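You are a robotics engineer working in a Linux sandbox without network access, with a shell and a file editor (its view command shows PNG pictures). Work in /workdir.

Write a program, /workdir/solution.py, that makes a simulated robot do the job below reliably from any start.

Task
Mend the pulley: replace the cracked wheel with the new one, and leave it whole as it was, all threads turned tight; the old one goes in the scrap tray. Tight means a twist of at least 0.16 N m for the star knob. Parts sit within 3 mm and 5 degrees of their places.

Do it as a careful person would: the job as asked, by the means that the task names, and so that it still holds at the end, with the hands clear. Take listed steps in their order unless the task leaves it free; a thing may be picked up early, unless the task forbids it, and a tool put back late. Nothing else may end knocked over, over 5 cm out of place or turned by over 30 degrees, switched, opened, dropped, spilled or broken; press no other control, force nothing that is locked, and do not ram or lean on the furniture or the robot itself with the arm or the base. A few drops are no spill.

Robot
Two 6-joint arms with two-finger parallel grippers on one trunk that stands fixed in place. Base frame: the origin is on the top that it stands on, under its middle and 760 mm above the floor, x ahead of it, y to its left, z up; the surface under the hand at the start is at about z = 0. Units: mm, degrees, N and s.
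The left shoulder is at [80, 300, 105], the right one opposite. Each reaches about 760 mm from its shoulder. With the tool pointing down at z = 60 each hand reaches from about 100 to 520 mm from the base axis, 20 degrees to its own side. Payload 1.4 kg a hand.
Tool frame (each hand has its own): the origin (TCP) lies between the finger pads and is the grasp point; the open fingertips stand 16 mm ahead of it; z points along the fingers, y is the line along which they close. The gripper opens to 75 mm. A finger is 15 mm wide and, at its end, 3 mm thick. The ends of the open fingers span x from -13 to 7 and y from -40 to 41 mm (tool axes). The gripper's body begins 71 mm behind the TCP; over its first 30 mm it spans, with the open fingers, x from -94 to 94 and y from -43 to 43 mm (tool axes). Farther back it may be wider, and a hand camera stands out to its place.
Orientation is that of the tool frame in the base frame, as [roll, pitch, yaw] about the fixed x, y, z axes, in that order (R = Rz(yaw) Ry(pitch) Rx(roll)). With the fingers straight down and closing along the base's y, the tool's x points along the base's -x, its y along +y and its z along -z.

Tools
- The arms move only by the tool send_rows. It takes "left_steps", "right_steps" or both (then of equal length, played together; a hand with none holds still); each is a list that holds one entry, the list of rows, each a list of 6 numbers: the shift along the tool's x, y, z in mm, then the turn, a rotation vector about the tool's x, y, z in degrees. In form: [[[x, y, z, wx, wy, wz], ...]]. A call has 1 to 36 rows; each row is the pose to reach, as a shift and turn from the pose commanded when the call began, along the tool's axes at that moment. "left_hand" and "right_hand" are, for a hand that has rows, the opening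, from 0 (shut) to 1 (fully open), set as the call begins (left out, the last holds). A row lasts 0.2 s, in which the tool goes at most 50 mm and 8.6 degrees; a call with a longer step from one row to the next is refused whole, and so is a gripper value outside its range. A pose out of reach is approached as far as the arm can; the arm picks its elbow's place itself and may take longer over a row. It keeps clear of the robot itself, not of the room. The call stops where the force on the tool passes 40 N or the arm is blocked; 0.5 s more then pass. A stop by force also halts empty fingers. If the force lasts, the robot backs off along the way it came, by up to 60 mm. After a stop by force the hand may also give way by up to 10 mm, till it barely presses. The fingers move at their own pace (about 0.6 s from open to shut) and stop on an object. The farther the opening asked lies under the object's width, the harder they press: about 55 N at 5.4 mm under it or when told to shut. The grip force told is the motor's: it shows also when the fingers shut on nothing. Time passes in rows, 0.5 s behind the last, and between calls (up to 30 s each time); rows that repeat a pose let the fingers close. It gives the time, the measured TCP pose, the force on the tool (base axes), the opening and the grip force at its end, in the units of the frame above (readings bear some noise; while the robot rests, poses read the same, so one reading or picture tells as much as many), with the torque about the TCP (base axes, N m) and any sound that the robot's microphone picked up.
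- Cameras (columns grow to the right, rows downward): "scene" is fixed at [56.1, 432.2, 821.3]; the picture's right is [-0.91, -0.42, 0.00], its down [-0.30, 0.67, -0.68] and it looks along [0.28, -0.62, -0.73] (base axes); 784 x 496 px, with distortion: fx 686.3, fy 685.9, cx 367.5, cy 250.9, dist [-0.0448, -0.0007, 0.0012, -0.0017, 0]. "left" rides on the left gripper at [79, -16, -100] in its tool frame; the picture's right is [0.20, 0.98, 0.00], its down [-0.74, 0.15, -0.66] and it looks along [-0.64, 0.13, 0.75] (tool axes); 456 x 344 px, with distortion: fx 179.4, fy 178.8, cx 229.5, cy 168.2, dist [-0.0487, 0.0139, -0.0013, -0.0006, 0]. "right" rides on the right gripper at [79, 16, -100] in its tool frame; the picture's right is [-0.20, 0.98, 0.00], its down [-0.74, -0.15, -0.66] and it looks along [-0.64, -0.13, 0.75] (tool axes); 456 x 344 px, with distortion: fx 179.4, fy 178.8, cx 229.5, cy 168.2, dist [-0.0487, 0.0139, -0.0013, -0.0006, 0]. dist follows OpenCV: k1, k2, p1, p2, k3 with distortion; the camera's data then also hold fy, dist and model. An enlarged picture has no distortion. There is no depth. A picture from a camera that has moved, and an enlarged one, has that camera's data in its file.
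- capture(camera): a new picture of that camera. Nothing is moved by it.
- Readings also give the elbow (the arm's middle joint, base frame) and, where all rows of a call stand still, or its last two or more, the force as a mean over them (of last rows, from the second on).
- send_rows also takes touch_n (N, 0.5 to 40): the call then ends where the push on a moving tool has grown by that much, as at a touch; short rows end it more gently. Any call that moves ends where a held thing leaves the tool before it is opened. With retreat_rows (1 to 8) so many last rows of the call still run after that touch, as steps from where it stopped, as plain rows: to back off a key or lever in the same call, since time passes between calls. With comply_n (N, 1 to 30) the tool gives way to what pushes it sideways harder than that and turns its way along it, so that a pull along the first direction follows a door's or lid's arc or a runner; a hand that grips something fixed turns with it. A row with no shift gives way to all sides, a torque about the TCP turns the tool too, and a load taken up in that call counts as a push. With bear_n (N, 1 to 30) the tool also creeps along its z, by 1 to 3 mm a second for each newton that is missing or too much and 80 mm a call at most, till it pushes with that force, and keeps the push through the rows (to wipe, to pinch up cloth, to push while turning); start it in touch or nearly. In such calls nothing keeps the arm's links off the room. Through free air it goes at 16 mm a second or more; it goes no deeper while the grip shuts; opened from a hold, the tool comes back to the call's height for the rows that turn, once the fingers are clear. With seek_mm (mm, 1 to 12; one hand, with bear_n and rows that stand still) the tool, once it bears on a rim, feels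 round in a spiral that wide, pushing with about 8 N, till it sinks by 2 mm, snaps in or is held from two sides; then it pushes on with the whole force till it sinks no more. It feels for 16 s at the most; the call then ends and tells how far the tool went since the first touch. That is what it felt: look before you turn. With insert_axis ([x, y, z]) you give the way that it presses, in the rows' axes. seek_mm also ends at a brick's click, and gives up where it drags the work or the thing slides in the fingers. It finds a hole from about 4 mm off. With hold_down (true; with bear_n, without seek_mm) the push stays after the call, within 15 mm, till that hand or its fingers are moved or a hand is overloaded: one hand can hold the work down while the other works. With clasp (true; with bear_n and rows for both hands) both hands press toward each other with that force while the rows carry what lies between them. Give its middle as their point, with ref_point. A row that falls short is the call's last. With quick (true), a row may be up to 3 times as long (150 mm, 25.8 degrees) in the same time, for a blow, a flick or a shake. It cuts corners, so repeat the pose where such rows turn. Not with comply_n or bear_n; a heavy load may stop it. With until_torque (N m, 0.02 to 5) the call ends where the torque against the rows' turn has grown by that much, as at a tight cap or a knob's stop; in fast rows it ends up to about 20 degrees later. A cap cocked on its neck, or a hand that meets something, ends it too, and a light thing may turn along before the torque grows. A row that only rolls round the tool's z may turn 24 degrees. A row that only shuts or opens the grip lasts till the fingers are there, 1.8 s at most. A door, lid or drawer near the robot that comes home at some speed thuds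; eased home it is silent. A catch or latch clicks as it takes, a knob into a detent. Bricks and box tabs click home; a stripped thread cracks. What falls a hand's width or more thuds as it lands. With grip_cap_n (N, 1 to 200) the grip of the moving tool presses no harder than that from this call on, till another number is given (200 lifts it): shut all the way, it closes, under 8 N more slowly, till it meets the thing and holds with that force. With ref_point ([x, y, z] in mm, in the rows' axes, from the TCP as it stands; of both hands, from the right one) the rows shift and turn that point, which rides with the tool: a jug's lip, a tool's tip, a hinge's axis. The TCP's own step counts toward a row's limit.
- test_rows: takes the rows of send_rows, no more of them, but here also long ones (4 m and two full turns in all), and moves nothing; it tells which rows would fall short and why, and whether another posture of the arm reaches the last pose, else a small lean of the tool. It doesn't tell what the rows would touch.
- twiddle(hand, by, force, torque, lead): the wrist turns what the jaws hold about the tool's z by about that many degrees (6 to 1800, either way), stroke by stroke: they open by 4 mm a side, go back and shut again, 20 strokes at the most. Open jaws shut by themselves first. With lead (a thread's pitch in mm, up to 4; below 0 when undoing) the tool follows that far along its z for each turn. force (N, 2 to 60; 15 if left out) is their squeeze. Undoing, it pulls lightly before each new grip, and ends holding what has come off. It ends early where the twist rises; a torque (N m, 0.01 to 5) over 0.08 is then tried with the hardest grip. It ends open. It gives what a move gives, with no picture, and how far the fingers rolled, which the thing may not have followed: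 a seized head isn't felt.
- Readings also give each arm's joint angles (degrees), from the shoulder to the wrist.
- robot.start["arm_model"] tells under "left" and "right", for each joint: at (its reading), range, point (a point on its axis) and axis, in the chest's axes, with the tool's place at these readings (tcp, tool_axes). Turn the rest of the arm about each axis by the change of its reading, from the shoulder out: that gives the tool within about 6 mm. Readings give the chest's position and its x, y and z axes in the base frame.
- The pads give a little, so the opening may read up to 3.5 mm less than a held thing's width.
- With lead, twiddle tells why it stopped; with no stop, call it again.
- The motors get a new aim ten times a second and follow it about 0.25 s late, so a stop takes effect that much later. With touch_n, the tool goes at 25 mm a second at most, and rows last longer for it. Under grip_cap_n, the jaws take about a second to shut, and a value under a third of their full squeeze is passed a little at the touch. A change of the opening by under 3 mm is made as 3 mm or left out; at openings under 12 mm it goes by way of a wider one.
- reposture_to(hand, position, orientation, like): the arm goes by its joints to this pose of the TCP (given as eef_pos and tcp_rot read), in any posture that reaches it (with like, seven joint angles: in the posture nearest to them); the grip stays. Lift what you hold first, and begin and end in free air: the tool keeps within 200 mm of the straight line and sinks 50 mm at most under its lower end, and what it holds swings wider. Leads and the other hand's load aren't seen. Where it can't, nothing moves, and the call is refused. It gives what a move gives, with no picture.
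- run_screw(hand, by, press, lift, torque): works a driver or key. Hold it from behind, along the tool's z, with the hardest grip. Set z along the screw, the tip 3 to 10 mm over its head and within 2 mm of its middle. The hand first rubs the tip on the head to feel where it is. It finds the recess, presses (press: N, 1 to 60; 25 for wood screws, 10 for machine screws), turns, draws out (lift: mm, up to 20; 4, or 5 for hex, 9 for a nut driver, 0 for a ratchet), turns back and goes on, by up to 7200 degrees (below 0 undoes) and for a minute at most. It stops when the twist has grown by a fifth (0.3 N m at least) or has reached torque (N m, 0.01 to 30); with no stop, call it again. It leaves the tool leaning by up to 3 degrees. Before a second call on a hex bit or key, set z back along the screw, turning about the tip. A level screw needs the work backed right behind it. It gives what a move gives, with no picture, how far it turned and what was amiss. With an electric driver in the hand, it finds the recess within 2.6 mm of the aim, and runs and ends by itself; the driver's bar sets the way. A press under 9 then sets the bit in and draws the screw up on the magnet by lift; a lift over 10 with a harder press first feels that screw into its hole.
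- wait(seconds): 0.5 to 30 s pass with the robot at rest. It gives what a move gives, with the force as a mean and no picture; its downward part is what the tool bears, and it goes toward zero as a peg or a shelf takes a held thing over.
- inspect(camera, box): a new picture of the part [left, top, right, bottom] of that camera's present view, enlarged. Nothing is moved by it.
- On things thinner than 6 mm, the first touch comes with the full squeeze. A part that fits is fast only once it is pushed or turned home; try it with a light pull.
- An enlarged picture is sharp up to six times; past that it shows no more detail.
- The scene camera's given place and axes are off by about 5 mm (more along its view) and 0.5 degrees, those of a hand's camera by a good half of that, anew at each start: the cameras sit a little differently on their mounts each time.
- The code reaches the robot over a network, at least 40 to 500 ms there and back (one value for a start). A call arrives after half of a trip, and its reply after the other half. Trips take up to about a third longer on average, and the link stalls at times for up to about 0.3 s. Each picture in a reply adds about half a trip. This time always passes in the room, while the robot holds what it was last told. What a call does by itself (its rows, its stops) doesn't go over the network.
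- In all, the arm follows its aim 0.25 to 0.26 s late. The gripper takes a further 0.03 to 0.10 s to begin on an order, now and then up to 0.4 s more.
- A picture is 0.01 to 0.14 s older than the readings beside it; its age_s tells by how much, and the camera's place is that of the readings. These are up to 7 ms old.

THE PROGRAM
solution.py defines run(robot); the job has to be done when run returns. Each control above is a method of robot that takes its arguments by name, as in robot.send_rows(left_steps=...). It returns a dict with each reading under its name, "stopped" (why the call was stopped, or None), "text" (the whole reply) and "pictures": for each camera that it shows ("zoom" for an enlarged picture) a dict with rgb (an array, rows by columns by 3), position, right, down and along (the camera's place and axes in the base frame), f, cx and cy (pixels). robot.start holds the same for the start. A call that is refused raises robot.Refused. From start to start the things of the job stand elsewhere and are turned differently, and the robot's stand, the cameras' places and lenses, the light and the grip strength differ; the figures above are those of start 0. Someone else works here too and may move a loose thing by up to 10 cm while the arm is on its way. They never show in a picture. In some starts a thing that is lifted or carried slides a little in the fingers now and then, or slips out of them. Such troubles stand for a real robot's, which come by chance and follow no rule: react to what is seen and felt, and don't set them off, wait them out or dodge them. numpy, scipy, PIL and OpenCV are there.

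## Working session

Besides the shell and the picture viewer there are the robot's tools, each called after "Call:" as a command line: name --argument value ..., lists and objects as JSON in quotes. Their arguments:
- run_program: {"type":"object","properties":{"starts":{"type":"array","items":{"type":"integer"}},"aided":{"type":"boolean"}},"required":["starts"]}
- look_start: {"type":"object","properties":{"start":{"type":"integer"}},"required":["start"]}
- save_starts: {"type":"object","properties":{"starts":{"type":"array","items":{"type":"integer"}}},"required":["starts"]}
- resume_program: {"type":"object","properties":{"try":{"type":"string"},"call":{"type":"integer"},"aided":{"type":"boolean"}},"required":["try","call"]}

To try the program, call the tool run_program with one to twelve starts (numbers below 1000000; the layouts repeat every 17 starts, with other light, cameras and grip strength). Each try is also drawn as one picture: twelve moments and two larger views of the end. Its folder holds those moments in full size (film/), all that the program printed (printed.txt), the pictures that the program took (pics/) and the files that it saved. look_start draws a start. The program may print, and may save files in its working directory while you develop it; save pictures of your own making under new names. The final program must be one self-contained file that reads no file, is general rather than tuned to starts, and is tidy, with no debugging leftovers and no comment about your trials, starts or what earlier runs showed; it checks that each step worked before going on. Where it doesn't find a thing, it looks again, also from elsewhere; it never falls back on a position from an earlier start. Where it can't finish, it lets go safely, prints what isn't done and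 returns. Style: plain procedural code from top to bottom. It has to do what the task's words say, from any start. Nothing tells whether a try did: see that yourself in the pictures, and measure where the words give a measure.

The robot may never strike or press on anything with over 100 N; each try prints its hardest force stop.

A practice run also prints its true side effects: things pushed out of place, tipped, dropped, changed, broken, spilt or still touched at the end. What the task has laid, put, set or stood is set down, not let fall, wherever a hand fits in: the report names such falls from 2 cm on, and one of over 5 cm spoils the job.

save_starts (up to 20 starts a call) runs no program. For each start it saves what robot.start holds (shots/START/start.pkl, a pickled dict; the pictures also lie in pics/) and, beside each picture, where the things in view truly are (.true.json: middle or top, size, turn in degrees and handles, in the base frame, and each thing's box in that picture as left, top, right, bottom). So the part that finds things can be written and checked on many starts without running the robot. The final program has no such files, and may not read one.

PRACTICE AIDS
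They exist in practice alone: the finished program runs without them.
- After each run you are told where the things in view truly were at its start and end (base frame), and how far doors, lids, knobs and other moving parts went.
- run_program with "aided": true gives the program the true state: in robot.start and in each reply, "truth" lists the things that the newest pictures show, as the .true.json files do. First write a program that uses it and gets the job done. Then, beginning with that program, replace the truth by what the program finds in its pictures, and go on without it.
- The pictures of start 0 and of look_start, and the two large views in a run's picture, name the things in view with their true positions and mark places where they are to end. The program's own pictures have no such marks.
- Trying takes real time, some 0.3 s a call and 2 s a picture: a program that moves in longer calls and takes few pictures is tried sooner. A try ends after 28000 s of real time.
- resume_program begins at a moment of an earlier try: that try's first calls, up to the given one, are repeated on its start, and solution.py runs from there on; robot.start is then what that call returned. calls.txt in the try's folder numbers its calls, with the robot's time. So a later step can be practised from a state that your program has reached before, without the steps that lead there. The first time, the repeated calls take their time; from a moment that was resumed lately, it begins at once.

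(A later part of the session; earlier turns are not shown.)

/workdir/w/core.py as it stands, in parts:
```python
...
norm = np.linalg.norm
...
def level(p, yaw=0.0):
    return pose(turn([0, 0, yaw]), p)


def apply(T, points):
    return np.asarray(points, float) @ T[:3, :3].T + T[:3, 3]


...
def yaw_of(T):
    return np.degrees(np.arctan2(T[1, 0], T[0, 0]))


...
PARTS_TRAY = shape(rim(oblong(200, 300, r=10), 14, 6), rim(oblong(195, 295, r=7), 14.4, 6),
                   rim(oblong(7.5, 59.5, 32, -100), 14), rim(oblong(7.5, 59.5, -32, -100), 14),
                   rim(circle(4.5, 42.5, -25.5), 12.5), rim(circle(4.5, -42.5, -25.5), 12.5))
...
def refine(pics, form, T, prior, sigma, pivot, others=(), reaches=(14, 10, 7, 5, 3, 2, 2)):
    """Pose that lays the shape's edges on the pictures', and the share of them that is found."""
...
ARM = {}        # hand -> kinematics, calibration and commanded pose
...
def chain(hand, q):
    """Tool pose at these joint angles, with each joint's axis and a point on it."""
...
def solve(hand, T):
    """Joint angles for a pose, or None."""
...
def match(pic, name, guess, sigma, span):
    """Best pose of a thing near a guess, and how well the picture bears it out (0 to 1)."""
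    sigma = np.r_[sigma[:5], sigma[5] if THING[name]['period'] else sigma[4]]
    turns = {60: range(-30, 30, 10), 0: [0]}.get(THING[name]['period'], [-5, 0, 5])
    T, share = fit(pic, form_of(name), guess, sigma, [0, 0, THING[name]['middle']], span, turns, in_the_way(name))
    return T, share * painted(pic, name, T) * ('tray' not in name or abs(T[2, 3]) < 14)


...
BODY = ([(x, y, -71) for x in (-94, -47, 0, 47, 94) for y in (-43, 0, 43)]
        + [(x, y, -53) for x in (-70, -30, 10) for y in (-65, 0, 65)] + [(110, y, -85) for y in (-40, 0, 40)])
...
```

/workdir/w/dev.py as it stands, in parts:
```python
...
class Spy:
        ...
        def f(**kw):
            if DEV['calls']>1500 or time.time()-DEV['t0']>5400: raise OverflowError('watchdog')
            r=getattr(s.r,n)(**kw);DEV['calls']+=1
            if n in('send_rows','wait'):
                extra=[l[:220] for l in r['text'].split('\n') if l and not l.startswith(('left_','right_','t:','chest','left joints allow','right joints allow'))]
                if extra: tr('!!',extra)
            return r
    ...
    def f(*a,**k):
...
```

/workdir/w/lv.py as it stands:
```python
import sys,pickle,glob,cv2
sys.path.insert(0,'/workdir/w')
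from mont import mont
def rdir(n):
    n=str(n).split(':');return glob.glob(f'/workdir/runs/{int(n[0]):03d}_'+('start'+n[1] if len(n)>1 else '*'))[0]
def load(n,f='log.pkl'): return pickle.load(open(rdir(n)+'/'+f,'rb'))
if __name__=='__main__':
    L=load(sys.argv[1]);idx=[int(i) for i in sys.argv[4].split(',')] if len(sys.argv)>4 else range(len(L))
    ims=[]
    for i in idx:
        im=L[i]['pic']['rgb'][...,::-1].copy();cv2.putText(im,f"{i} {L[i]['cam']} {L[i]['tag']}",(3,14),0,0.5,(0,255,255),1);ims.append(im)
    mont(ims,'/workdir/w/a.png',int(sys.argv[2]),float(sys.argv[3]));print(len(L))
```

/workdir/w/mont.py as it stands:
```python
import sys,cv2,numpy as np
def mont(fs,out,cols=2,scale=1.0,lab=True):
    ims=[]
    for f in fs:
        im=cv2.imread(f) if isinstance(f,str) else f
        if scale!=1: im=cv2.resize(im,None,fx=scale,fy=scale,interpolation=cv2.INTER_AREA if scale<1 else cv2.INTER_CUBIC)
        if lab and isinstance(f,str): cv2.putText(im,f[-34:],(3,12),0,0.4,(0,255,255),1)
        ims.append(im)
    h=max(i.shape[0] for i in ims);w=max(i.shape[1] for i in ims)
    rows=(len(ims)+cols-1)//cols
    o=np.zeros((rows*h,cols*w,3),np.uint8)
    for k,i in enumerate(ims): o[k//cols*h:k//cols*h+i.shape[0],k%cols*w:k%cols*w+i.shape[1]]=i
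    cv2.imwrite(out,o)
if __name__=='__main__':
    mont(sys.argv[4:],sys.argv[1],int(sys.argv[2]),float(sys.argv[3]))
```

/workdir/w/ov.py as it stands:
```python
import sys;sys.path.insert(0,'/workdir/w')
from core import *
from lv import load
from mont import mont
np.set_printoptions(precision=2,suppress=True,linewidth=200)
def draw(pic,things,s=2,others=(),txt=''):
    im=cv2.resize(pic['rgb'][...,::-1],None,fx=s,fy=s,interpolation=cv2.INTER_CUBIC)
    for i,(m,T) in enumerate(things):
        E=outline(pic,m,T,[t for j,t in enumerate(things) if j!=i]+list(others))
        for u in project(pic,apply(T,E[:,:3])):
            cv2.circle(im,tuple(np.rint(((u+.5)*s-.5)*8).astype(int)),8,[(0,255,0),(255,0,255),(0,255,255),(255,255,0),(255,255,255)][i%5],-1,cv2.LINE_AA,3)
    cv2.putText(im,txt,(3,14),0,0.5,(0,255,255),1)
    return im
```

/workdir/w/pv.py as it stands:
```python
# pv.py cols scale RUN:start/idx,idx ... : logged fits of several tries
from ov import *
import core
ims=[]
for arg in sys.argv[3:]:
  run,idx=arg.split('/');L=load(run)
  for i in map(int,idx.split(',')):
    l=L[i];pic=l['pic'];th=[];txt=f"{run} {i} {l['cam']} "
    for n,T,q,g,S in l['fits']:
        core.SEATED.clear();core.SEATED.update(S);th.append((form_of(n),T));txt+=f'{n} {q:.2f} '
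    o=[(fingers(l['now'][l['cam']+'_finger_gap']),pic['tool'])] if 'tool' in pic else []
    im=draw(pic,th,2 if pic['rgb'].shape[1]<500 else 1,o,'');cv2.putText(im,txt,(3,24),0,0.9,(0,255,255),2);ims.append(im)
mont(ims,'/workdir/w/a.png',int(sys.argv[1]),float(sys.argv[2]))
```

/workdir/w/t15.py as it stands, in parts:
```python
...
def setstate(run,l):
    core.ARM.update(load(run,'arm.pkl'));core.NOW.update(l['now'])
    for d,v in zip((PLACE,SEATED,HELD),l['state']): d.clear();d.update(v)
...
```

```bash
cd /workdir; echo 136; awk '$1>=186 && $1<=196 || $1>=226 && $1<=345' runs/021_start136/trace.txt | grep -v '^ *[0-9]* *[0-9.]* *\. [lr]' | cut -c1-160; echo 125;  awk '$1>=383 && $1<=406' runs/021_start125/trace.txt | cut -c1-170
```

```text
136
 188  441.3   => draw_up True
 188  441.3  set_down left cover parts tray
 188  441.3   travel left [265. 206.5 33.7 -24.7 20.2 -0.1]
 190  448.7   fit #38 left parts tray 0.98 [293.3 161. -5. 80.6 0.5] d [-26.8 6.5 -1.7 -0.3 -0.1 0.4]
 190  448.7  MISHAP the parts tray has moved
 190  448.7  set_down left cover parts tray
 190  448.7   travel left [ 217.1 176.6 31.7 -124.1 20.2 -0.1]
 192  456.3   fit #39 left parts tray 0.65 [316.6 151. -5.4 78.2 1.4] d [ 23.4 -10.2 -0.4 0.8 0.4 -2.3]
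 192  456.3  MISHAP the parts tray has moved
 192  456.3  set_down left cover parts tray
 192  456.3   travel left [262.4 202.2 32.3 14.7 20.2 -0.1]
 194  464.8   fit #40 left parts tray 0.86 [317.8 155.9 -4.7 80.5 0.8] d [ 1.1 5. 0.7 -0.4 -0.5 2.3]
 195  464.8   fit #41 left cover 0.89 [260.8 199.7 31.9 14. 0.8] d [-1.4 0.5 0.8 -0.8 -0.5 0. ]
 195  464.8   close_in left [261.4 205.1 21.1 14.7 20.2 -0.1]
 228  515.3   => draw_up True
 228  515.3  set_down left spacer parts tray
 228  515.3   travel left [212.2 136. 37.6 -47.6 20.1 -0. ]
 230  521.2   fit #44 left parts tray 0.79 [319.2 156.3 -3.4 80.3 0.4] d [ 1.4 0.4 1.2 -0.3 -0.2 -0.2]
 231  521.2   fit #45 left spacer 0.97 [212.4 129.9 46.8 -77.5 1.1] d [ 0.4 1.5 0.1 -0.5 -0.8 0. ]
 231  521.2   close_in left [213.6 136.8 27.6 -47.6 20.1 -0. ]
 237  529.9   => close_in 3.27
 237  529.9   lower left 12.27
 239  532.3   => lower 11.13
 240  533.5   release left spacer {} [215.2 135.3 11.3 -78. 1.1]
 241  534.9    travel left [213.5 136.3 28. -47.8 20.6 -0.1]
 243  536.8   fit #46 left spacer 0.43 [216.8 114.7 4.6 -78. 1.3] d [ 1.6 -20.6 -6.7 0. -0.2 0. ]
 243  536.8  MISHAP the spacer is not where it was
 243  536.8  find spacer
 243  536.8   travel left [153.4 200.8 170. -46.7 20. 0. ] 75
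 246  541.0    best_of spacer [48] 0.83 [213.3 125.6 20. ] t89 0.83 [212.6 126.3 21.1] t89
 246  541.0    travel left [139.5 130.3 170. -3.7 20. 0. ] 75
 248  545.5    best_of spacer [49] 0.65 [216. 119.6 16.7] t89 0.62 [218. 120. 14.6] t87
 248  545.5   => examine left spacer [195.5 142.1 39. 0. 0. ] [214.3 113.9 16.6 157.9 89.1]
 248  545.5  take left spacer
 248  545.5   => grasp left spacer (11.79, [214.5 120.9 30.1 74.2 0.9 -7.2])
 248  545.5   reach_for left spacer [214.5 120.9 30.1 74.2 0.9 -7.2]
 248  545.5    travel left [214.5 120.9 30.1 74.2 0.9 -7.2] 47
 250  551.8    fit #50 left spacer 0.99 [212.8 115. 13.4 -8.3 82.2 82.9] d [-1.5 1.1 -3.4 -1.8 0.5 0.6]
 250  551.8    close_in left [213. 122. 26.7 74.2 0.9 -7.2]
 255  559.5    => close_in -0.24
 256  561.7   draw_up left 12
 261  567.9   => draw_up True
 261  567.9  set_down left spacer parts tray
 261  567.9   travel left [208.6 140.2 43.6 -48. 40. 1.3]
 263  575.4   fit #51 left parts tray 0.89 [320. 155.9 -3.5 80.3 0.3] d [ 0.8 -0.2 -0.1 -0.5 0.2 0.1]
 264  575.4   fit #52 left spacer 1.00 [209.6 140. 49.4 -21.7 52.5] d [-0.4 1.3 -0.1 0.6 -0.4 -1. ]
 264  575.4   close_in left [209.5 140. 33. -48. 40. 1.3]
 272  586.5   => close_in 1.82
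 272  586.5   lower left 10.82
 277  591.4    !! ["left hand out of reach, approached as far as the arm can: row 3 (row 3: the arm would meet the robot's body; short by 3.0 mm and 0.0 degrees
 278  594.1   => lower 10.71
 279  595.3   release left spacer {} [211.9 138.7 21.1 -22.8 51.8]
 280  596.7    travel left [209.7 140.6 35.8 -48. 40. 1.3]
 281  598.5  MISHAP the spacer is not upright yet
 281  598.5  find spacer
 281  598.5   travel left [150.2 204.2 170. -46.7 20. -0. ] 75
 284  602.4    best_of spacer [54] 0.71 [202.9 126.2 15.8] t86 0.68 [202.1 127.1 17.1] t87
 284  602.4    travel left [125.9 133.7 170. -5.6 20. -0. ] 75
 286  607.2    best_of spacer [55] 0.89 [200.8 124.1 19.8] t89 0.89 [200.3 124.1 20.3] t89
 286  607.2   => examine left spacer [183.5 146.9 39. 0. 0. ] [204.8 128.5 19.7 -46.5 89.4]
 286  607.2  take left spacer
 286  607.2   => grasp left spacer (6.07, [ 195.3 116.4 29.5 -138.2 -39.1 -8.7])
 286  607.2   reach_for left spacer [ 195.3 116.4 29.5 -138.2 -39.1 -8.7]
 286  607.2    travel left [ 195.3 116.4 29.5 -138.2 -39.1 -8.7] 47
 288  615.2    fit #56 left spacer 0.73 [206.6 130.9 17. -52.6 88.5] d [ 1.8 2.4 -2.6 -0.7 0.6 0. ]
 288  615.2    close_in left [ 197.1 118.8 26.9 -138.2 -39.1 -8.7]
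 296  626.4    => close_in 2.52
 297  627.8   draw_up left 12
 302  633.8   => draw_up True
 302  633.8  set_down left spacer parts tray
 302  633.8   travel left [210.9 141.6 37.3 -47.8 38. 1.1]
 304  640.6   fit #57 left parts tray 0.89 [319.2 156.2 -3.4 80.2 0.5] d [-0.7 0.3 0.2 -0. 0.1 -0.1]
 305  640.6   fit #58 left spacer 0.94 [208.1 136.2 38.7 -33. 12.5] d [-3. 4.4 0.4 1.4 1.5 0.1]
 305  640.6   close_in left [210.2 142.2 26.7 -47.8 38. 1.1]
 312  649.0    !! ["left hand out of reach, approached as far as the arm can: row 1 (row 1: the arm would meet the robot's body; short by 3.0 mm and 0.0 degrees
 314  652.6   => close_in 6.08
 314  652.6   lower left 15.08
 322  661.0    !! ["left hand out of reach, approached as far as the arm can: row 3 (row 3: the arm would meet the robot's body; short by 3.0 mm and 0.0 degrees
 323  663.8   => lower 12.24
 323  663.8  MISHAP something is in the way of the spacer
 323  663.8  set_down left spacer parts tray
 323  663.8   travel left [206.5 113.9 37.8 33.2 38. 1.3]
 325  669.6   fit #59 left parts tray 0.78 [319.4 157.3 -1.8 80. 0.7] d [ 0.1 0.9 1.6 0.7 -0.3 -0.3]
 326  669.6   fit #60 left spacer 0.70 [208.6 109.6 45.2 47.7 13.7] d [-2. -1.4 0.6 0.1 1.5 -0.3]
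 326  669.6     not painted spacer
 326  669.6   close_in left [206.4 115.3 27.3 33.2 38. 1.3]
 332  678.3   => close_in -1.31
 332  678.3   lower left 7.69
 336  683.0   => lower 2.30
 337  684.2   release left spacer {} [211.5 114.7 6.5 48.5 12. ]
 338  685.5    travel left [207. 114.5 18.4 33.5 37.4 1.4]
 339  687.3  MISHAP the spacer is not upright yet
 339  687.3  find spacer
 339  687.3   travel left [154.5 184.3 170. -50.7 20. 0. ] 75
 342  692.4    best_of spacer [62] 0.84 [210.1 126.9 16.2] t2 0.84 [209.8 127.2 16.7] t2
 342  692.4    travel left [133.3 132.3 170. -4.1 20. 0. ] 75
 344  697.8    best_of spacer [63] 0.88 [212.2 121.5 13.4] t1 0.87 [211.8 121.5 13.8] t1
 344  697.8   => examine left spacer [191.5 145.1 39. 0. 0. ] [212.2 121.6 7.4 110.3 1. ]
 344  697.8  STEP bring right old wheel scrap tray
 345  701.4  take right old wheel
 345  701.4   => grasp right old wheel (0.09, [268.4 -83.1 67.3 41.3 19.9 0. ])
 345  701.4   travel left [259.9 300. 170. 0. 20. 0. ] 75
125
 383  911.4    . l [226.1 11.3 123.9 -57.2 20. -0. ] e [ 0.6 -0.6 -1. 0.2 0.1 -0.2] F -0.2 -0.1 -0.8 Tz 0.01 g 0.0
 383  911.4   MISHAP the spacer slipped out of the fingers
 383  911.4  find spacer
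 383  911.4   travel left [182.9 85.5 170. -60.1 20. 0. ] 75
 384  914.1    . l [186.1 82.4 169.4 -59.6 20.4 0.3] e [ 3.1 -3.3 -0.6 -0.2 -0.5 0.6] F 1.6 -0.6 1.1 Tz 0.02 g 75.0
 386  914.1    best_of spacer [73] 0.81 [239.9 -80.4 17.6] t32 0.80 [239. -78.7 19.1] t33
 386  914.1    travel left [ 265.4 -8.9 170. -109.7 20. 0. ] 75
 387  921.0     . l [ 265.1 -8.1 170.2 -109.4 19.7 0.6] e [-0.4 0.8 0.2 0. -0.6 0.5] F -1.1 0.7 -1.5 Tz 0.03 g 75.0
 388  921.0    best_of spacer [74] 0.75 [244.6 -82.3 15.7] t33 0.75 [244.7 -81.7 16.5] t33
 388  921.0   => examine left spacer [223.9 -49.6 39. 0. 0. ] [242.8 -79.6 10.7 -57.9 32.6]
 388  921.0  take left spacer
 388  921.0   => grasp left spacer (1.76, [244.9 -82.7 29.2 -57.6 2.4 -0.6])
 388  921.0   reach_for left spacer [244.9 -82.7 29.2 -57.6 2.4 -0.6]
 388  921.0    travel left [244.9 -82.7 29.2 -57.6 2.4 -0.6] 47
 389  930.5     . l [241.9 -79.5 65.4 -58.1 2. -1. ] e [-2.9 3.2 1.9 0.1 0.6 -0.6] F -1.9 3.8 -0.7 Tz -0.01 g 47.0
 390  930.5    fit #75 left spacer 0.97 [238.3 -84. 6. -57.9 33. ] d [-4.5 -4.4 -4.6 0.6 -0.4 -0.4]
 390  930.5      not painted spacer
 390  930.5   MISHAP the spacer is not where it was
 390  930.5  find spacer
 390  930.5   travel left [259.8 300. 170. 0. 20. 0. ] 75
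 391  937.9    . l [260.3 298.8 166.2 0.6 19.9 0.3] e [ 0.5 -1.1 -3.8 0.3 0.1 0.7] F 0.5 0.5 1.3 Tz 0.03 g 75.0
 391  937.9   travel right [ 185.3 -148.9 170. 50.3 20. 0. ] 75
 392  941.5    . r [ 180.7 -147.5 168.7 50.2 19.6 0.3] e [-4.6 1.2 -1.5 -0.1 0.5 -0. ] F -0.6 -2.1 -1.9 Tz 0.0 g 75.0
 394  941.5    best_of spacer [77] 0.97 [244.1 -88.4 12.3] t33 0.97 [244. -88.4 12.4] t34
 394  941.5    travel right [164.1 -93.9 170. 4. 20. -0. ] 75
 395  947.3     . r [167. -93. 170.4 4.3 19.9 0.7] e [2.9 1.1 0.5 0.7 0.2 0.6] F 1.2 -1.3 -2.4 Tz 0.02 g 75.0
 396  947.3    best_of spacer [78] 0.92 [241.6 -86.1 15.7] t33 0.92 [241.1 -86.1 16.3] t33
 396  947.3   => examine right spacer [ 222. -108.3 39. 0. 0. ] [ 239.9 -83.3 10.7 -107.8 33.1]
 396  947.3  take left spacer
 396  947.3   => grasp left spacer (5.86, [245.1 -85.5 28.8 -82.3 5.1 -15.2])
 396  947.3   travel right [ 259.8 -300. 170. 0. 20. 0. ] 75
 397  955.8    . r [ 257.1 -303.1 167.9 -0.2 19.3 -0.3] e [-2.6 -3.2 -2. -0.3 0.7 -0.4] F -0.6 0.6 -1.9 Tz 0.01 g 75.0
 397  955.8   reach_for left spacer [245.1 -85.5 28.8 -82.3 5.1 -15.2]
 397  955.8    travel left [245.1 -85.5 28.8 -82.3 5.1 -15.2] 47
 398  963.0     . l [245.5 -84.9 68.5 -82.1 4.4 -15. ] e [ 0.4 0.6 -1.9 0.7 -0.1 0.3] F 2.4 -3.8 0.4 Tz 0.03 g 47.0
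 399  963.0    fit #79 left spacer 0.97 [ 238.2 -84. 7.1 -107.6 33.1] d [-1.7 -0.7 -3.6 -0.3 0.5 0.4]
 399  963.0      not painted spacer
 399  963.0   MISHAP the spacer is not where it was
 399  963.0  find spacer
 399  963.0   travel left [259.8 300. 170. 0. 20. 0. ] 75
 400  963.0    !! ['left hand out of reach, approached as far as the arm can: row 2 (row 2: joint 4 at its end (1 is at the shoulder); short by 33.0 mm and 4.0 degrees)']
 400  965.1    . l [ 255.6 -102.3 93.4 -82.3 9.4 -12.9] e [0. 0. 0. 0. 0. 0.] F -2.8 3.3 -1.8 Tz 0.02 g 75.0
 401  965.1    !! ['left hand out of reach, approached as far as the arm can: row 2 (row 2: joint 4 at its end (1 is at the shoulder); short by 16.0 mm and 4.0 degrees)']
 401  966.4    . l [ 264.9 -109.8 103.1 -82.3 12.5 -11.7] e [0. 0. 0. 0. 0. 0.] F -0.4 1.3 -1.2 Tz 0.02 g 75.0
 401  966.4   travel right [ 182.4 -152.5 170. 50.3 20. 0. ] 75
 402  966.4    !! ['right hand out of reach, approached as far as the arm can: row 8 (row 8: the arm would meet the other arm; short by 11.0 mm and 3.0 degrees)']
 402  969.0    . r [ 235. -234.8 179.5 35.7 20.7 -16. ] e [0. 0. 0. 0. 0. 0.] F 11.3 -22.5 7.5 Tz -0.58 g 72.5
 403  970.4    . r [ 202.7 -201.4 194.6 35.9 20.4 -0.6] e [-22.1 32.3 -7.2 11.3 8.9 5.6] F -0.8 -0.7 -1.6 Tz 0.03 g 75.0
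 404  970.4   travel left [259.8 300. 170. 0. 20. 0. ] 75
 405  970.4    !! ['left hand out of reach, approached as far as the arm can: row 1 (row 1: joint 4 at its end (1 is at the shoulder); short by 16.0 mm and 0.0 degrees)']
 405  972.3    . l [ 266.1 -110.4 105.2 -83.1 13. -11.4] e [0. 0. 0. 0. 0. 0.] F 1.3 -2.2 0.1 Tz 0.01 g 75.0
 406  972.3    !! ['left hand out of reach, approached as far as the arm can: row 2 (row 2: joint 4 at its end (1 is at the shoulder); short by 16.0 mm and 4.0 degrees)']
 406  973.6    . l [ 273.5 -112.6 120.7 -82.8 15.8 -10.1] e [0. 0. 0. 0. 0. 0.] F 2.6 -3.4 0.8 Tz 0.02 g 75.0
 406  973.6   travel right [ 182.4 -152.5 170. 50.3 20. 0. ] 75
```

```bash
cd /workdir; grep -n -A14 'find parts tray' runs/021_start136/trace.txt | cut -c1-140; grep -h -A12 'find parts tray' runs/02[01]_*/trace.txt | grep 'fit.*parts tray' | awk '{print $7,$8,$9,$10,$11,$12,$13}' | head -0; cd w; cat > t30.py <<'E'
from ov import *
import core,pickle,glob,re
np.set_printoptions(precision=0)
def pts(h,T): return np.vstack([apply(T,BODY),chain(h,solve(h,T))[2][3:]])
for d in sorted(glob.glob('/workdir/runs/021_*'))+sorted(glob.glob('/workdir/runs/015_*')):
    try: ARM.update(pickle.load(open(d+'/arm.pkl','rb')));S=pickle.load(open(d+'/sent.pkl','rb'))
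    except Exception: continue
    last={};best=[]
    for h,b,c,a,F,Tq,_,t in S:
        last[h]=a
        if len(last)==2 and norm(last['left'][:3,3]-last['right'][:3,3])<330 and solve('left',last['left']) is not None and solve('right',last['right']) is not None:
            A,B=pts('left',last['left']),pts('right',last['right']);D=norm(A[:,None]-B,axis=2);i,j=np.unravel_index(D.argmin(),D.shape);best.append((round(D.min()),int(i),int(j),t))
    print(d[-12:],sorted(best)[:1],len(BODY))
E
python3 t30.py; python3 pv.py 3 0.9 021:125/75,79,77
```

```text
84:  47  105.5  find parts tray
85-  47  105.5   travel left [261.9 258.2 170. -11.7 20. -0. ] 75
86-  48  111.5    . l [261.7 258.5 172.9 -11.1 20.4 0.2] e [-0.2 0.4 2.9 0.1 -0.4 0.7] F -0.8 0.0 -1.8 Tz 0.05 g 75.0
87-  49  111.5   fit #21 left parts tray 0.82 [315.4 157.3 -5.1 80. 0.7] d [ 5.5 -2.9 -5.1 0.6 0.3 -0.1]
88-  49  111.5   fit #21 left parts tray 0.81 [ 316.8 158.6 -8. -101.1 1.4] d [ 6.8 -1. -8. -1.4 -0. -0.2]
89-  49  111.5   fit #21 left parts tray 0.81 [ 317. 158.6 -8.2 -101.1 1.4] d [-21.6 4.7 -8.2 -1.4 -0. -2.3]
90-  49  111.5   fit #21 left parts tray 0.67 [368.1 145.2 -17.3 77. 9.9] d [-13.8 -0.8 -17.5 0.6 9.8 -3.1]
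91-  49  111.5   fit #21 left parts tray 0.52 [ 353. 151.3 -12.2 -100.4 7.6] d [-23.8 5.3 -12.3 1.4 7.5 0.6]
92-  49  111.5   travel left [236.8 201.2 170. -29.2 20. -0. ] 75
93-  50  116.5    . l [236.3 201.1 169.6 -28.7 20.2 0. ] e [-0.5 -0.1 -0.3 -0.1 -0.2 0.5] F 0.6 -0.6 1.6 Tz 0.0 g 75.0
94-  51  116.5   fit #22 left parts tray 0.81 [320. 155.9 -5.4 80.3 0.5] d [ 4.6 -1.3 -0.3 -0.2 -0.1 0.3]
95-  51  116.5  find scrap tray
96-  51  116.5   travel left [259.9 300. 170. 0. 20. 0. ] 75
97-  52  119.7    . l [257.7 299.7 168. 0. 19.7 0.2] e [-2.2 -0.5 -2. 0.2 0.3 0.1] F 0.2 0.4 -0.4 Tz 0.01 g 75.0
98-  52  119.7   travel right [ 261.9 -258.2 170. 11.7 20. 0. ] 75
021_start125 [(7, 0, 15, 980.5)] 27
021_start130 [(69, 0, 16, 849.9)] 27
021_start133 [(37, 0, 16, 953.2)] 27
021_start134 [(48, 15, 16, 638.6)] 27
021_start135 [(50, 0, 16, 640.2)] 27
021_start136 [(65, 0, 16, 954.4)] 27
021_start137 [(57, 0, 17, 1004.6)] 27
021_start138 [(75, 0, 16, 784.7)] 27
021_start139 [(75, 0, 16, 811.7)] 27
021_start140 [(72, 0, 16, 941.0)] 27
021_start141 [(63, 15, 16, 625.6)] 27
015_start103 [(62, 15, 16, 617.8)] 27
015_start104 [(75, 0, 16, 774.7)] 27
015_start105 [(77, 0, 16, 791.2)] 27
015_start106 [(71, 0, 16, 834.7)] 27
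015_start107 [(61, 15, 16, 608.6)] 27
015_start108 [(65, 15, 16, 594.4)] 27
015_start109 [(59, 0, 16, 618.3)] 27
015_start110 [(76, 0, 16, 882.9)] 27
015_start111 [(75, 15, 16, 598.6)] 27
015_start112 [(66, 0, 16, 756.1)] 27
015_start113 [(155, 15, 17, 49.4)] 27
015_start114 [(71, 0, 16, 801.1)] 27
```

View /workdir/w/a.png

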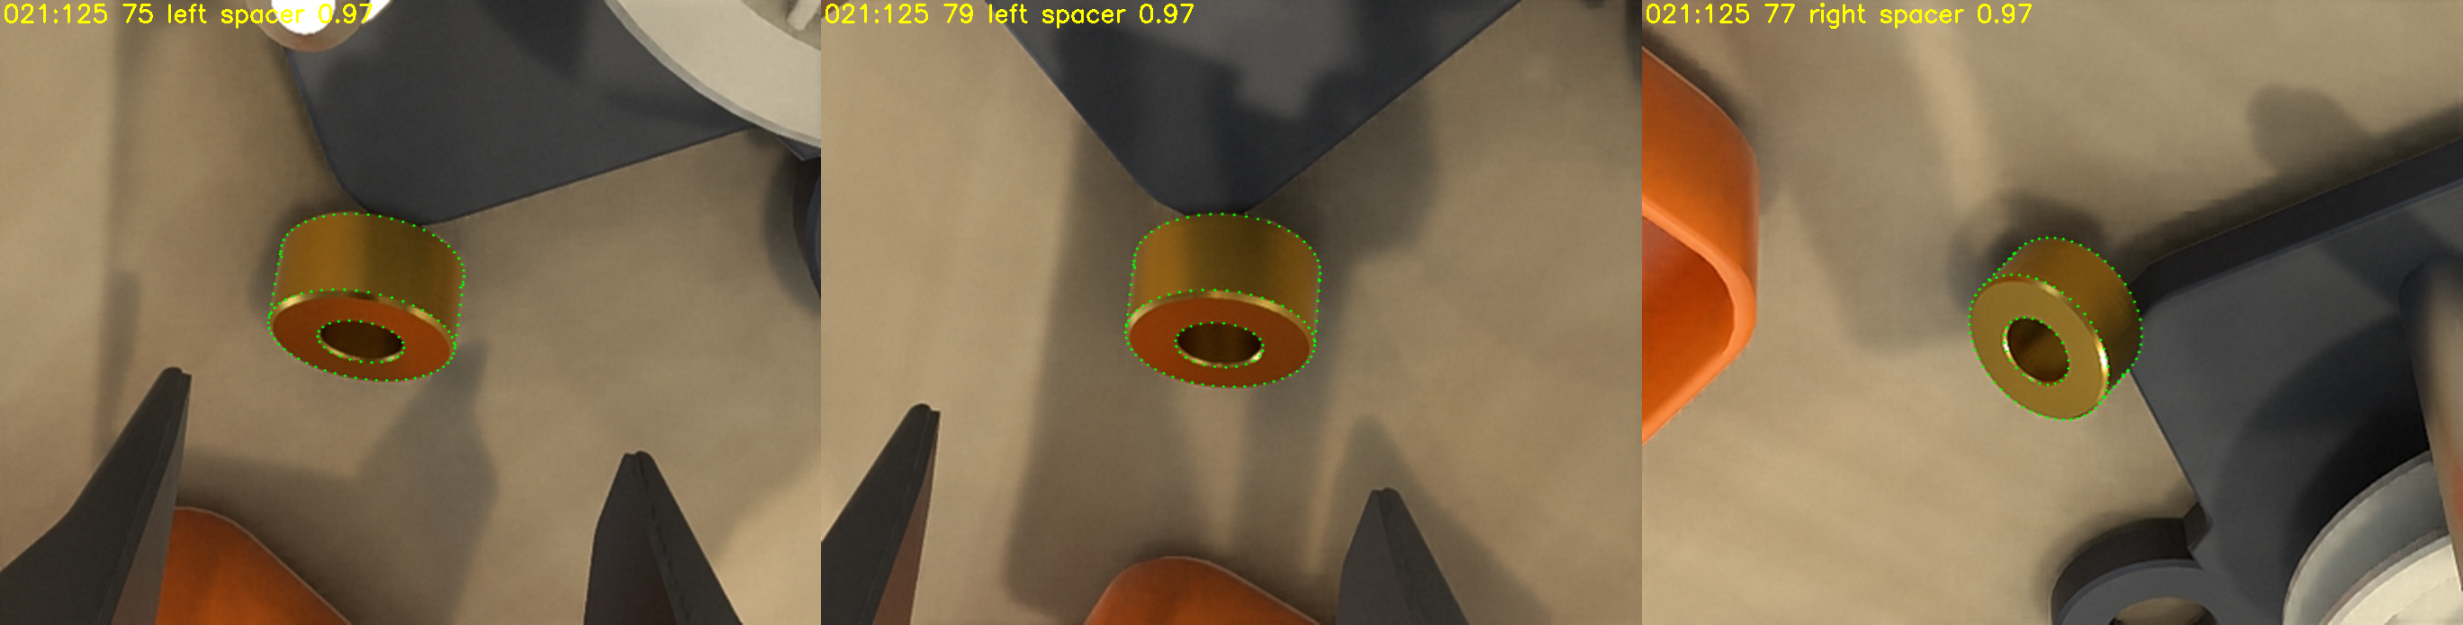

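```bash
cd /workdir/w; cat t15.py | head -20; cat > t31.py <<'E'
from ov import *
import core,glob
from t15 import setstate
np.set_printoptions(precision=0)
for d in sorted(glob.glob('/workdir/runs/021_*'))+sorted(glob.glob('/workdir/runs/020_*')):
    run=d[-12:-9]+':'+d[-3:]
    try: L=load(run)
    except Exception: continue
    i=[k for k,l in enumerate(L[:30]) if any(f[0]=='parts tray' for f in l['fits'])][1]
    l=L[i];setstate(run,l);T=[f for f in l['fits'] if f[0]=='parts tray'][0][1]
    r=[match(l['pic'],'parts tray',T@level([0,0,0],a),[20,20,8,3,3,30],20) for a in(0,180)]
    print(run,[(round(yaw_of(U)),round(q,2)) for U,q in r],flush=True)
E
timeout 200 python3 t31.py; python3 pv.py 3 0.9 021:136/21,22,38
```

```text
# offline: leads + tumbled on logged wide pictures.  t15.py RUN:start name idx,..
from ov import *
import core,time
np.set_printoptions(precision=1)
def setstate(run,l):
    core.ARM.update(load(run,'arm.pkl'));core.NOW.update(l['now'])
    for d,v in zip((PLACE,SEATED,HELD),l['state']): d.clear();d.update(v)
if __name__=='__main__':
  ims=[]
  for arg in sys.argv[1:]:
    run,name,idx=arg.split('/');L=load(run)
    for i in map(int,idx.split(',')):
        l=L[i];setstate(run,l);pic=l['pic'];t0=time.time()
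        a=pic['along']+((228-pic['cx'])*pic['right']+(172-pic['cy'])*pic['down'])/pic['f'];spot=pic['position']-a*pic['position'][2]/a[2]
        gs=leads(pic,name,spot);print(run,i,name,len(gs),round(time.time()-t0,1));th=[];txt=''
        for g in gs:
            r=best_of([pic],name,tumbled(pic,name,g));print('   ',g[:3,3],[(round(q,2),T[:3,3],round(tilt_of(T))) for q,T in r[:2]],round(time.time()-t0,1))
            th.append((THING[name]['form'],r[0][1]));txt+=f'{r[0][0]:.2f} '
        ims.append(draw(pic,th,2,(),txt))
  mont(ims,'/workdir/w/a.png',3,0.5)
021:125 [(-84, np.float64(0.91)), (96, np.float64(0.84))]
021:130 [(-99, np.float64(0.84)), (81, np.float64(0.76))]
021:133 [(-89, np.float64(0.92)), (91, np.float64(0.83))]
021:134 [(-94, np.float64(0.92)), (87, np.float64(0.74))]
021:135 [(-86, np.float64(0.9)), (94, np.float64(0.79))]
021:136 [(80, np.float64(0.81)), (-100, np.float64(0.84))]Traceback (most recent call last):
  File "/workdir/w/t31.py", line 9, in <module>
    i=[k for k,l in enumerate(L[:30]) if any(f[0]=='parts tray' for f in l['fits'])][1]
      ~~~~~~~~~~~~~~~~~~~~~~~~~~~~~~~~~~~~~~~~~~~~~~~~~~~~~~~~~~~~~~~~~~~~~~~~~~~~~~^^^
IndexError: list index out of range
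```

View /workdir/w/a.png

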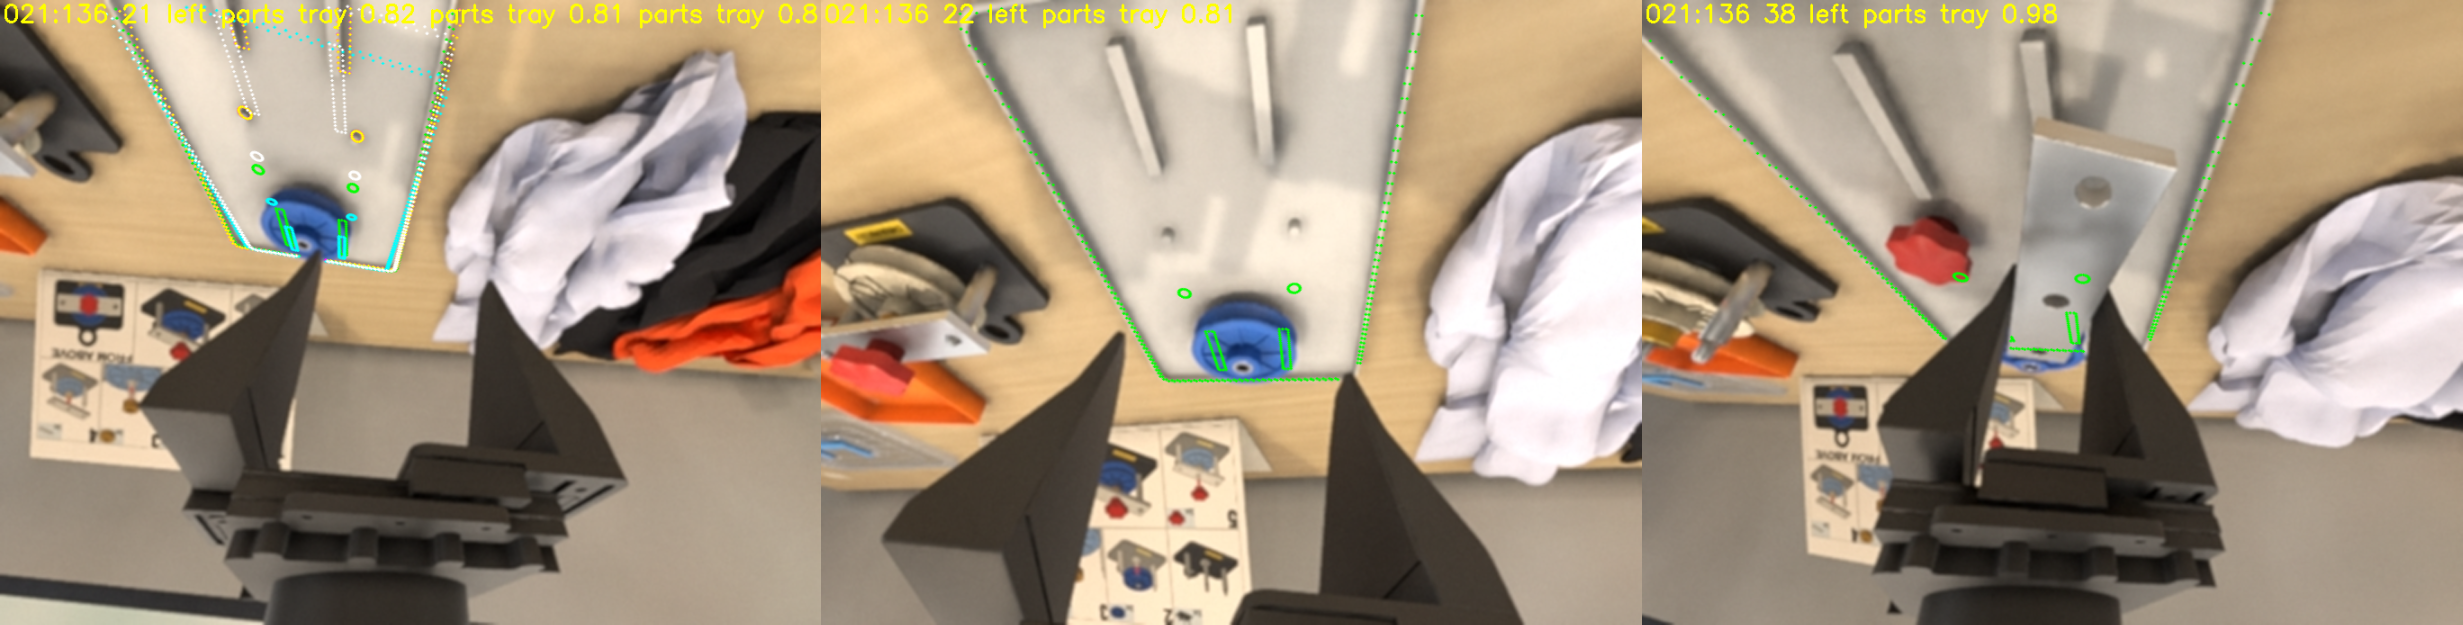

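```bash
cd /workdir/w; cat > t31.py <<'E'
from ov import *
import core,glob
from t15 import setstate
np.set_printoptions(precision=0)
inner=dict(PARTS_TRAY,edges=PARTS_TRAY['edges'][2:])
for d in sorted(glob.glob('/workdir/runs/021_*'))+sorted(glob.glob('/workdir/runs/020_*'))+sorted(glob.glob('/workdir/runs/015_*')):
    run=d[-12:-9]+':'+d[-3:]
    try: L=pickle.load(open(d+'/log.pkl','rb'))
    except Exception: continue
    i=[k for k,l in enumerate(L) if any(f[0]=='parts tray' for f in l['fits']) and 'parts tray' not in l['state'][0] and 'scrap tray' not in l['state'][0]][-1]
    l=L[i];setstate(run,l);T=[f for f in l['fits'] if f[0]=='parts tray'][0][1]
    r=[match(l['pic'],'parts tray',T@level([0,0,0],a),[20,20,8,3,3,30],20) for a in(0,180)]
    s=[refine([l['pic']],inner,U,U,[2]*3+[0.3]*3,[0,0,0],(),(3,2))[1] for U in (T,T@level([0,0,0],180))]
    print(run,i,[(round(yaw_of(U)),round(float(q),2)) for U,q in r],np.round(np.array(s)*100),flush=True)
E
sed -i '1a import pickle' t31.py; timeout 250 python3 t31.py; sed -n '/find new wheel/,/STEP bring/p' ../runs/021_start137/trace.txt | grep -v ' \. [lr]' | cut -c1-130 | head -50
```

```text
021:125 22 [(-84, 0.91), (96, 0.84)] [75. 30.]
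021:130 22 [(-99, 0.84), (81, 0.76)] [73. 22.]
021:133 22 [(-89, 0.92), (91, 0.83)] [80. 30.]
021:134 22 [(-94, 0.92), (87, 0.74)] [81. 32.]
021:135 22 [(-86, 0.9), (94, 0.79)] [83. 38.]
021:136 22 [(80, 0.81), (-100, 0.84)] [16. 70.]
021:137 35 [(-91, 0.86), (90, 0.81)] [78. 37.]
021:138 22 [(-88, 0.88), (92, 0.83)] [77. 37.]
021:139 22 [(-90, 0.9), (90, 0.82)] [76. 25.]
021:140 22 [(-82, 0.89), (98, 0.84)] [78. 41.]
021:141 22 [(-84, 0.89), (96, 0.84)] [73. 32.]
020:122 22 [(-90, 0.91), (89, 0.83)] [76. 24.]
020:124 22 [(-84, 0.9), (97, 0.65)] [77. 25.]
020:125 22 [(-84, 0.91), (96, 0.84)] [76. 24.]
020:126 22 [(-89, 0.9), (91, 0.78)] [76. 43.]
020:127 22 [(-90, 0.9), (89, 0.83)] [73. 27.]
020:128 22 [(-87, 0.89), (93, 0.81)] [77. 27.]
020:129 22 [(-82, 0.86), (98, 0.79)] [75. 42.]
020:131 22 [(-92, 0.87), (88, 0.78)] [72. 26.]
015:103 21 [(-91, 0.88), (89, 0.83)] [70. 27.]
015:104 21 [(-88, 0.89), (91, 0.72)] [72. 30.]
015:105 21 [(-91, 0.9), (89, 0.83)] [75. 24.]
015:106 21 [(-82, 0.89), (98, 0.81)] [81. 38.]
015:107 21 [(-83, 0.9), (97, 0.85)] [75. 27.]
015:108 21 [(-84, 0.92), (96, 0.84)] [76. 35.]
015:109 21 [(-89, 0.92), (91, 0.86)] [79. 41.]
015:110 21 [(-90, 0.89), (89, 0.81)] [74. 29.]
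015:111 21 [(-87, 0.9), (93, 0.84)] [77. 27.]
015:112 21 [(-82, 0.89), (98, 0.82)] [78. 40.]
015:113 21 [(-100, 0.92), (80, 0.84)] [77. 35.]
015:114 21 [(-92, 0.9), (88, 0.78)] [76. 23.]
  70  187.2  find new wheel
  70  187.2   travel right [ 260. -299.9 170. 0. 20. 0. ] 75
  71  191.6   travel left [261.9 258.3 170. -11.7 20. -0. ] 75
  74  193.8    best_of new wheel [32] 0.94 [408. 194.9 20.8] t1 0.93 [408.3 194.8 20.6] t1
  74  193.8    travel left [343.4 160.3 170. 28.2 20. 0. ] 75
  76  199.4    best_of new wheel [33] 0.95 [409.7 194.9 23.2] t1 0.95 [409.7 194.9 23.2] t1
  76  199.4   => examine left new wheel [374.3 202.9 23. 0. 0. ] [409.8 195.4 1.2 1.3 1.2]
  76  199.4  find parts tray
  76  199.4   travel left [261.9 258.3 170. -11.7 20. -0. ] 75
  78  205.0   fit #34 left parts tray 0.78 [331.6 198.3 -8.2 -90.8 0.5] d [ 7.3 -1.6 -8.2 -0.5 -0.1 -0.4]
  78  205.0   fit #34 left parts tray 0.83 [329.3 197.5 -4.6 89.4 2.2] d [ 5.3 -2.9 -4.6 1.8 1.2 -1.2]
  78  205.0   fit #34 left parts tray 0.89 [326.6 197.3 -5.5 -90.3 2.2] d [-20.5 -3.3 -5.5 2.2 0.1 0.1]
  78  205.0   fit #34 left parts tray 0.82 [331. 197.6 -5.2 89.4 1.9] d [-15.9 -2.8 -5.3 1.4 1.2 0.9]
  78  205.0   fit #34 left parts tray 0.44 [373. 259.2 4.7 -1.5 3.8] d [ 1. -3.2 4.7 -1.7 3.4 0.5]
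  78  205.0   travel left [242.6 229.7 170. -21.1 20. 0. ] 75
  80  209.6   fit #35 left parts tray 0.87 [334.3 196. -5.8 -90.5 1.1] d [ 7.9 -1. -0.3 -1.2 0.6 -0.2]
  80  209.6  find scrap tray
  80  209.6   travel left [260. 300.1 170. 0. 20. 0. ] 75
  81  212.7   travel right [ 261.9 -258.2 170. 11.7 20. 0. ] 75
  83  214.9   fit #36 right scrap tray 0.89 [ 350.8 -264.7 -0.2 87.9 1. ] d [ 1.4 1.2 -0.2 -0.4 0.9 -1.7]
  83  214.9   fit #36 right scrap tray 0.73 [ 343.9 -264.3 0.3 87.4 3.8] d [25.2 -0.2 0.2 -1.7 -3.4 0.7]
  83  214.9   fit #36 right scrap tray 0.90 [ 353.9 -264.8 -0.9 -2.1 2.1] d [-20.5 -1.5 -0.9 -0.5 2. -5. ]
  83  214.9   fit #36 right scrap tray 0.58 [ 384.3 -267.7 -3. -4.5 12.5] d [-20.4 -10.7 -3.8 9.7 7.8 -8. ]
  83  214.9   fit #36 right scrap tray 0.73 [ 343.9 -264.3 0.3 87.3 3.8] d [27.7 15.1 0.2 -1.8 -3.4 0.7]
  83  214.9   travel right [ 264.5 -275.4 170. 6.8 20. -0. ] 75
  85  218.8   fit #37 right scrap tray 0.65 [ 351.8 -265. -0.9 -2.7 1.3] d [-2.8 0.2 -0.1 -0.6 -1.2 -0.6]
  86  218.8   fit #38 right scrap tray 0.65 [ 351.7 -265. -0.9 87.3 1.3] d [ 0.8 -0. -0.7 -0.6 -0.1 -0.5]
  87  218.8   fit #39 right scrap tray 0.63 [ 344.9 -265.3 -0.5 87.7 3.9] d [ 0.7 -1.6 -0.8 1. -0.4 0.4]
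  87  218.8   travel right [ 260. -299.9 170. 0. 20. 0. ] 75
  88  222.7   travel left [225.6 -8.3 170. -61.8 20. -0. ] 75
  90  227.6   fit #40 left scrap tray 0.87 [ 351.7 -258.6 2.1 87.8 0.3] d [-3.5 1.7 2.1 0.3 -0. -1.7]
  90  227.6   fit #40 left scrap tray 0.87 [ 351.4 -258.1 2.4 87.8 0.4] d [19.3 -0.4 2.4 0.4 0. 1.1]
  90  227.6   fit #40 left scrap tray 0.85 [ 338.5 -244.6 10.3 90. 2.3] d [ 2.9 -13.3 10.2 1.6 -1.6 6.2]
  90  227.6   fit #40 left scrap tray 0.87 [ 351.1 -257.7 2.6 87.8 0.4] d [ -4. -25.6 2.6 0.4 0.1 1.1]
  90  227.6   fit #40 left scrap tray 0.69 [ 310.9 -255.1 1.6 86.8 1.1] d [-4. 2.8 1.6 0. -1.1 0.1]
  91  227.6   fit #41 left scrap tray 0.89 [ 352.4 -259.4 1.9 87.9 0.3] d [ 0.8 -0.7 -0.2 -0.1 0. 0.1]
  91  227.6  STEP bring left knob parts tray
```

```bash
cd /workdir/w; cat > t30.py <<'E'
from ov import *
import core,pickle,glob,re
np.set_printoptions(precision=0)
def pts(h,T): return apply(T,BODY),chain(h,solve(h,T))[2][3:]
def md(A,B): return norm(A[:,None]-B,axis=2).min()
for d in sorted(glob.glob('/workdir/runs/021_*'))[1:]+sorted(glob.glob('/workdir/runs/015_*')):
    try: ARM.update(pickle.load(open(d+'/arm.pkl','rb')));S=pickle.load(open(d+'/sent.pkl','rb'))
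    except Exception: continue
    last={};best=[]
    for h,b,c,a,F,Tq,_,t in S:
        last[h]=a
        if len(last)==2 and norm(last['left'][:3,3]-last['right'][:3,3])<230 and solve('left',last['left']) is not None and solve('right',last['right']) is not None:
            (A,a),(B,b)=pts('left',last['left']),pts('right',last['right']);best.append((md(A,B),md(a,B),md(A,b),md(a,b)))
    if best: print(d[-12:],np.min(best,0))
E
python3 t30.py
```

```text
021_start130 [ 69. 124. 151. 197.]
021_start133 [ 37.  86. 115. 156.]
021_start134 [ 48.  96. 126. 165.]
021_start135 [ 50.  58. 129. 142.]
021_start136 [ 65. 109. 145. 181.]
021_start137 [ 57.  66. 132. 144.]
021_start138 [ 75. 118. 156. 195.]
021_start139 [ 75. 113. 155. 184.]
021_start140 [ 72. 132. 154. 206.]
021_start141 [ 63. 118. 144. 190.]
015_start103 [ 62. 110. 143. 188.]
015_start104 [ 75. 120. 157. 195.]
015_start105 [ 77. 118. 158. 192.]
015_start106 [ 71. 135. 153. 208.]
015_start107 [ 61. 120. 142. 191.]
015_start108 [ 65. 119. 147. 192.]
015_start109 [ 59. 108. 138. 181.]
015_start110 [ 76. 128. 157. 202.]
015_start111 [ 75. 123. 157. 196.]
015_start112 [ 66. 127. 147. 194.]
015_start114 [ 71. 127. 151. 195.]
```

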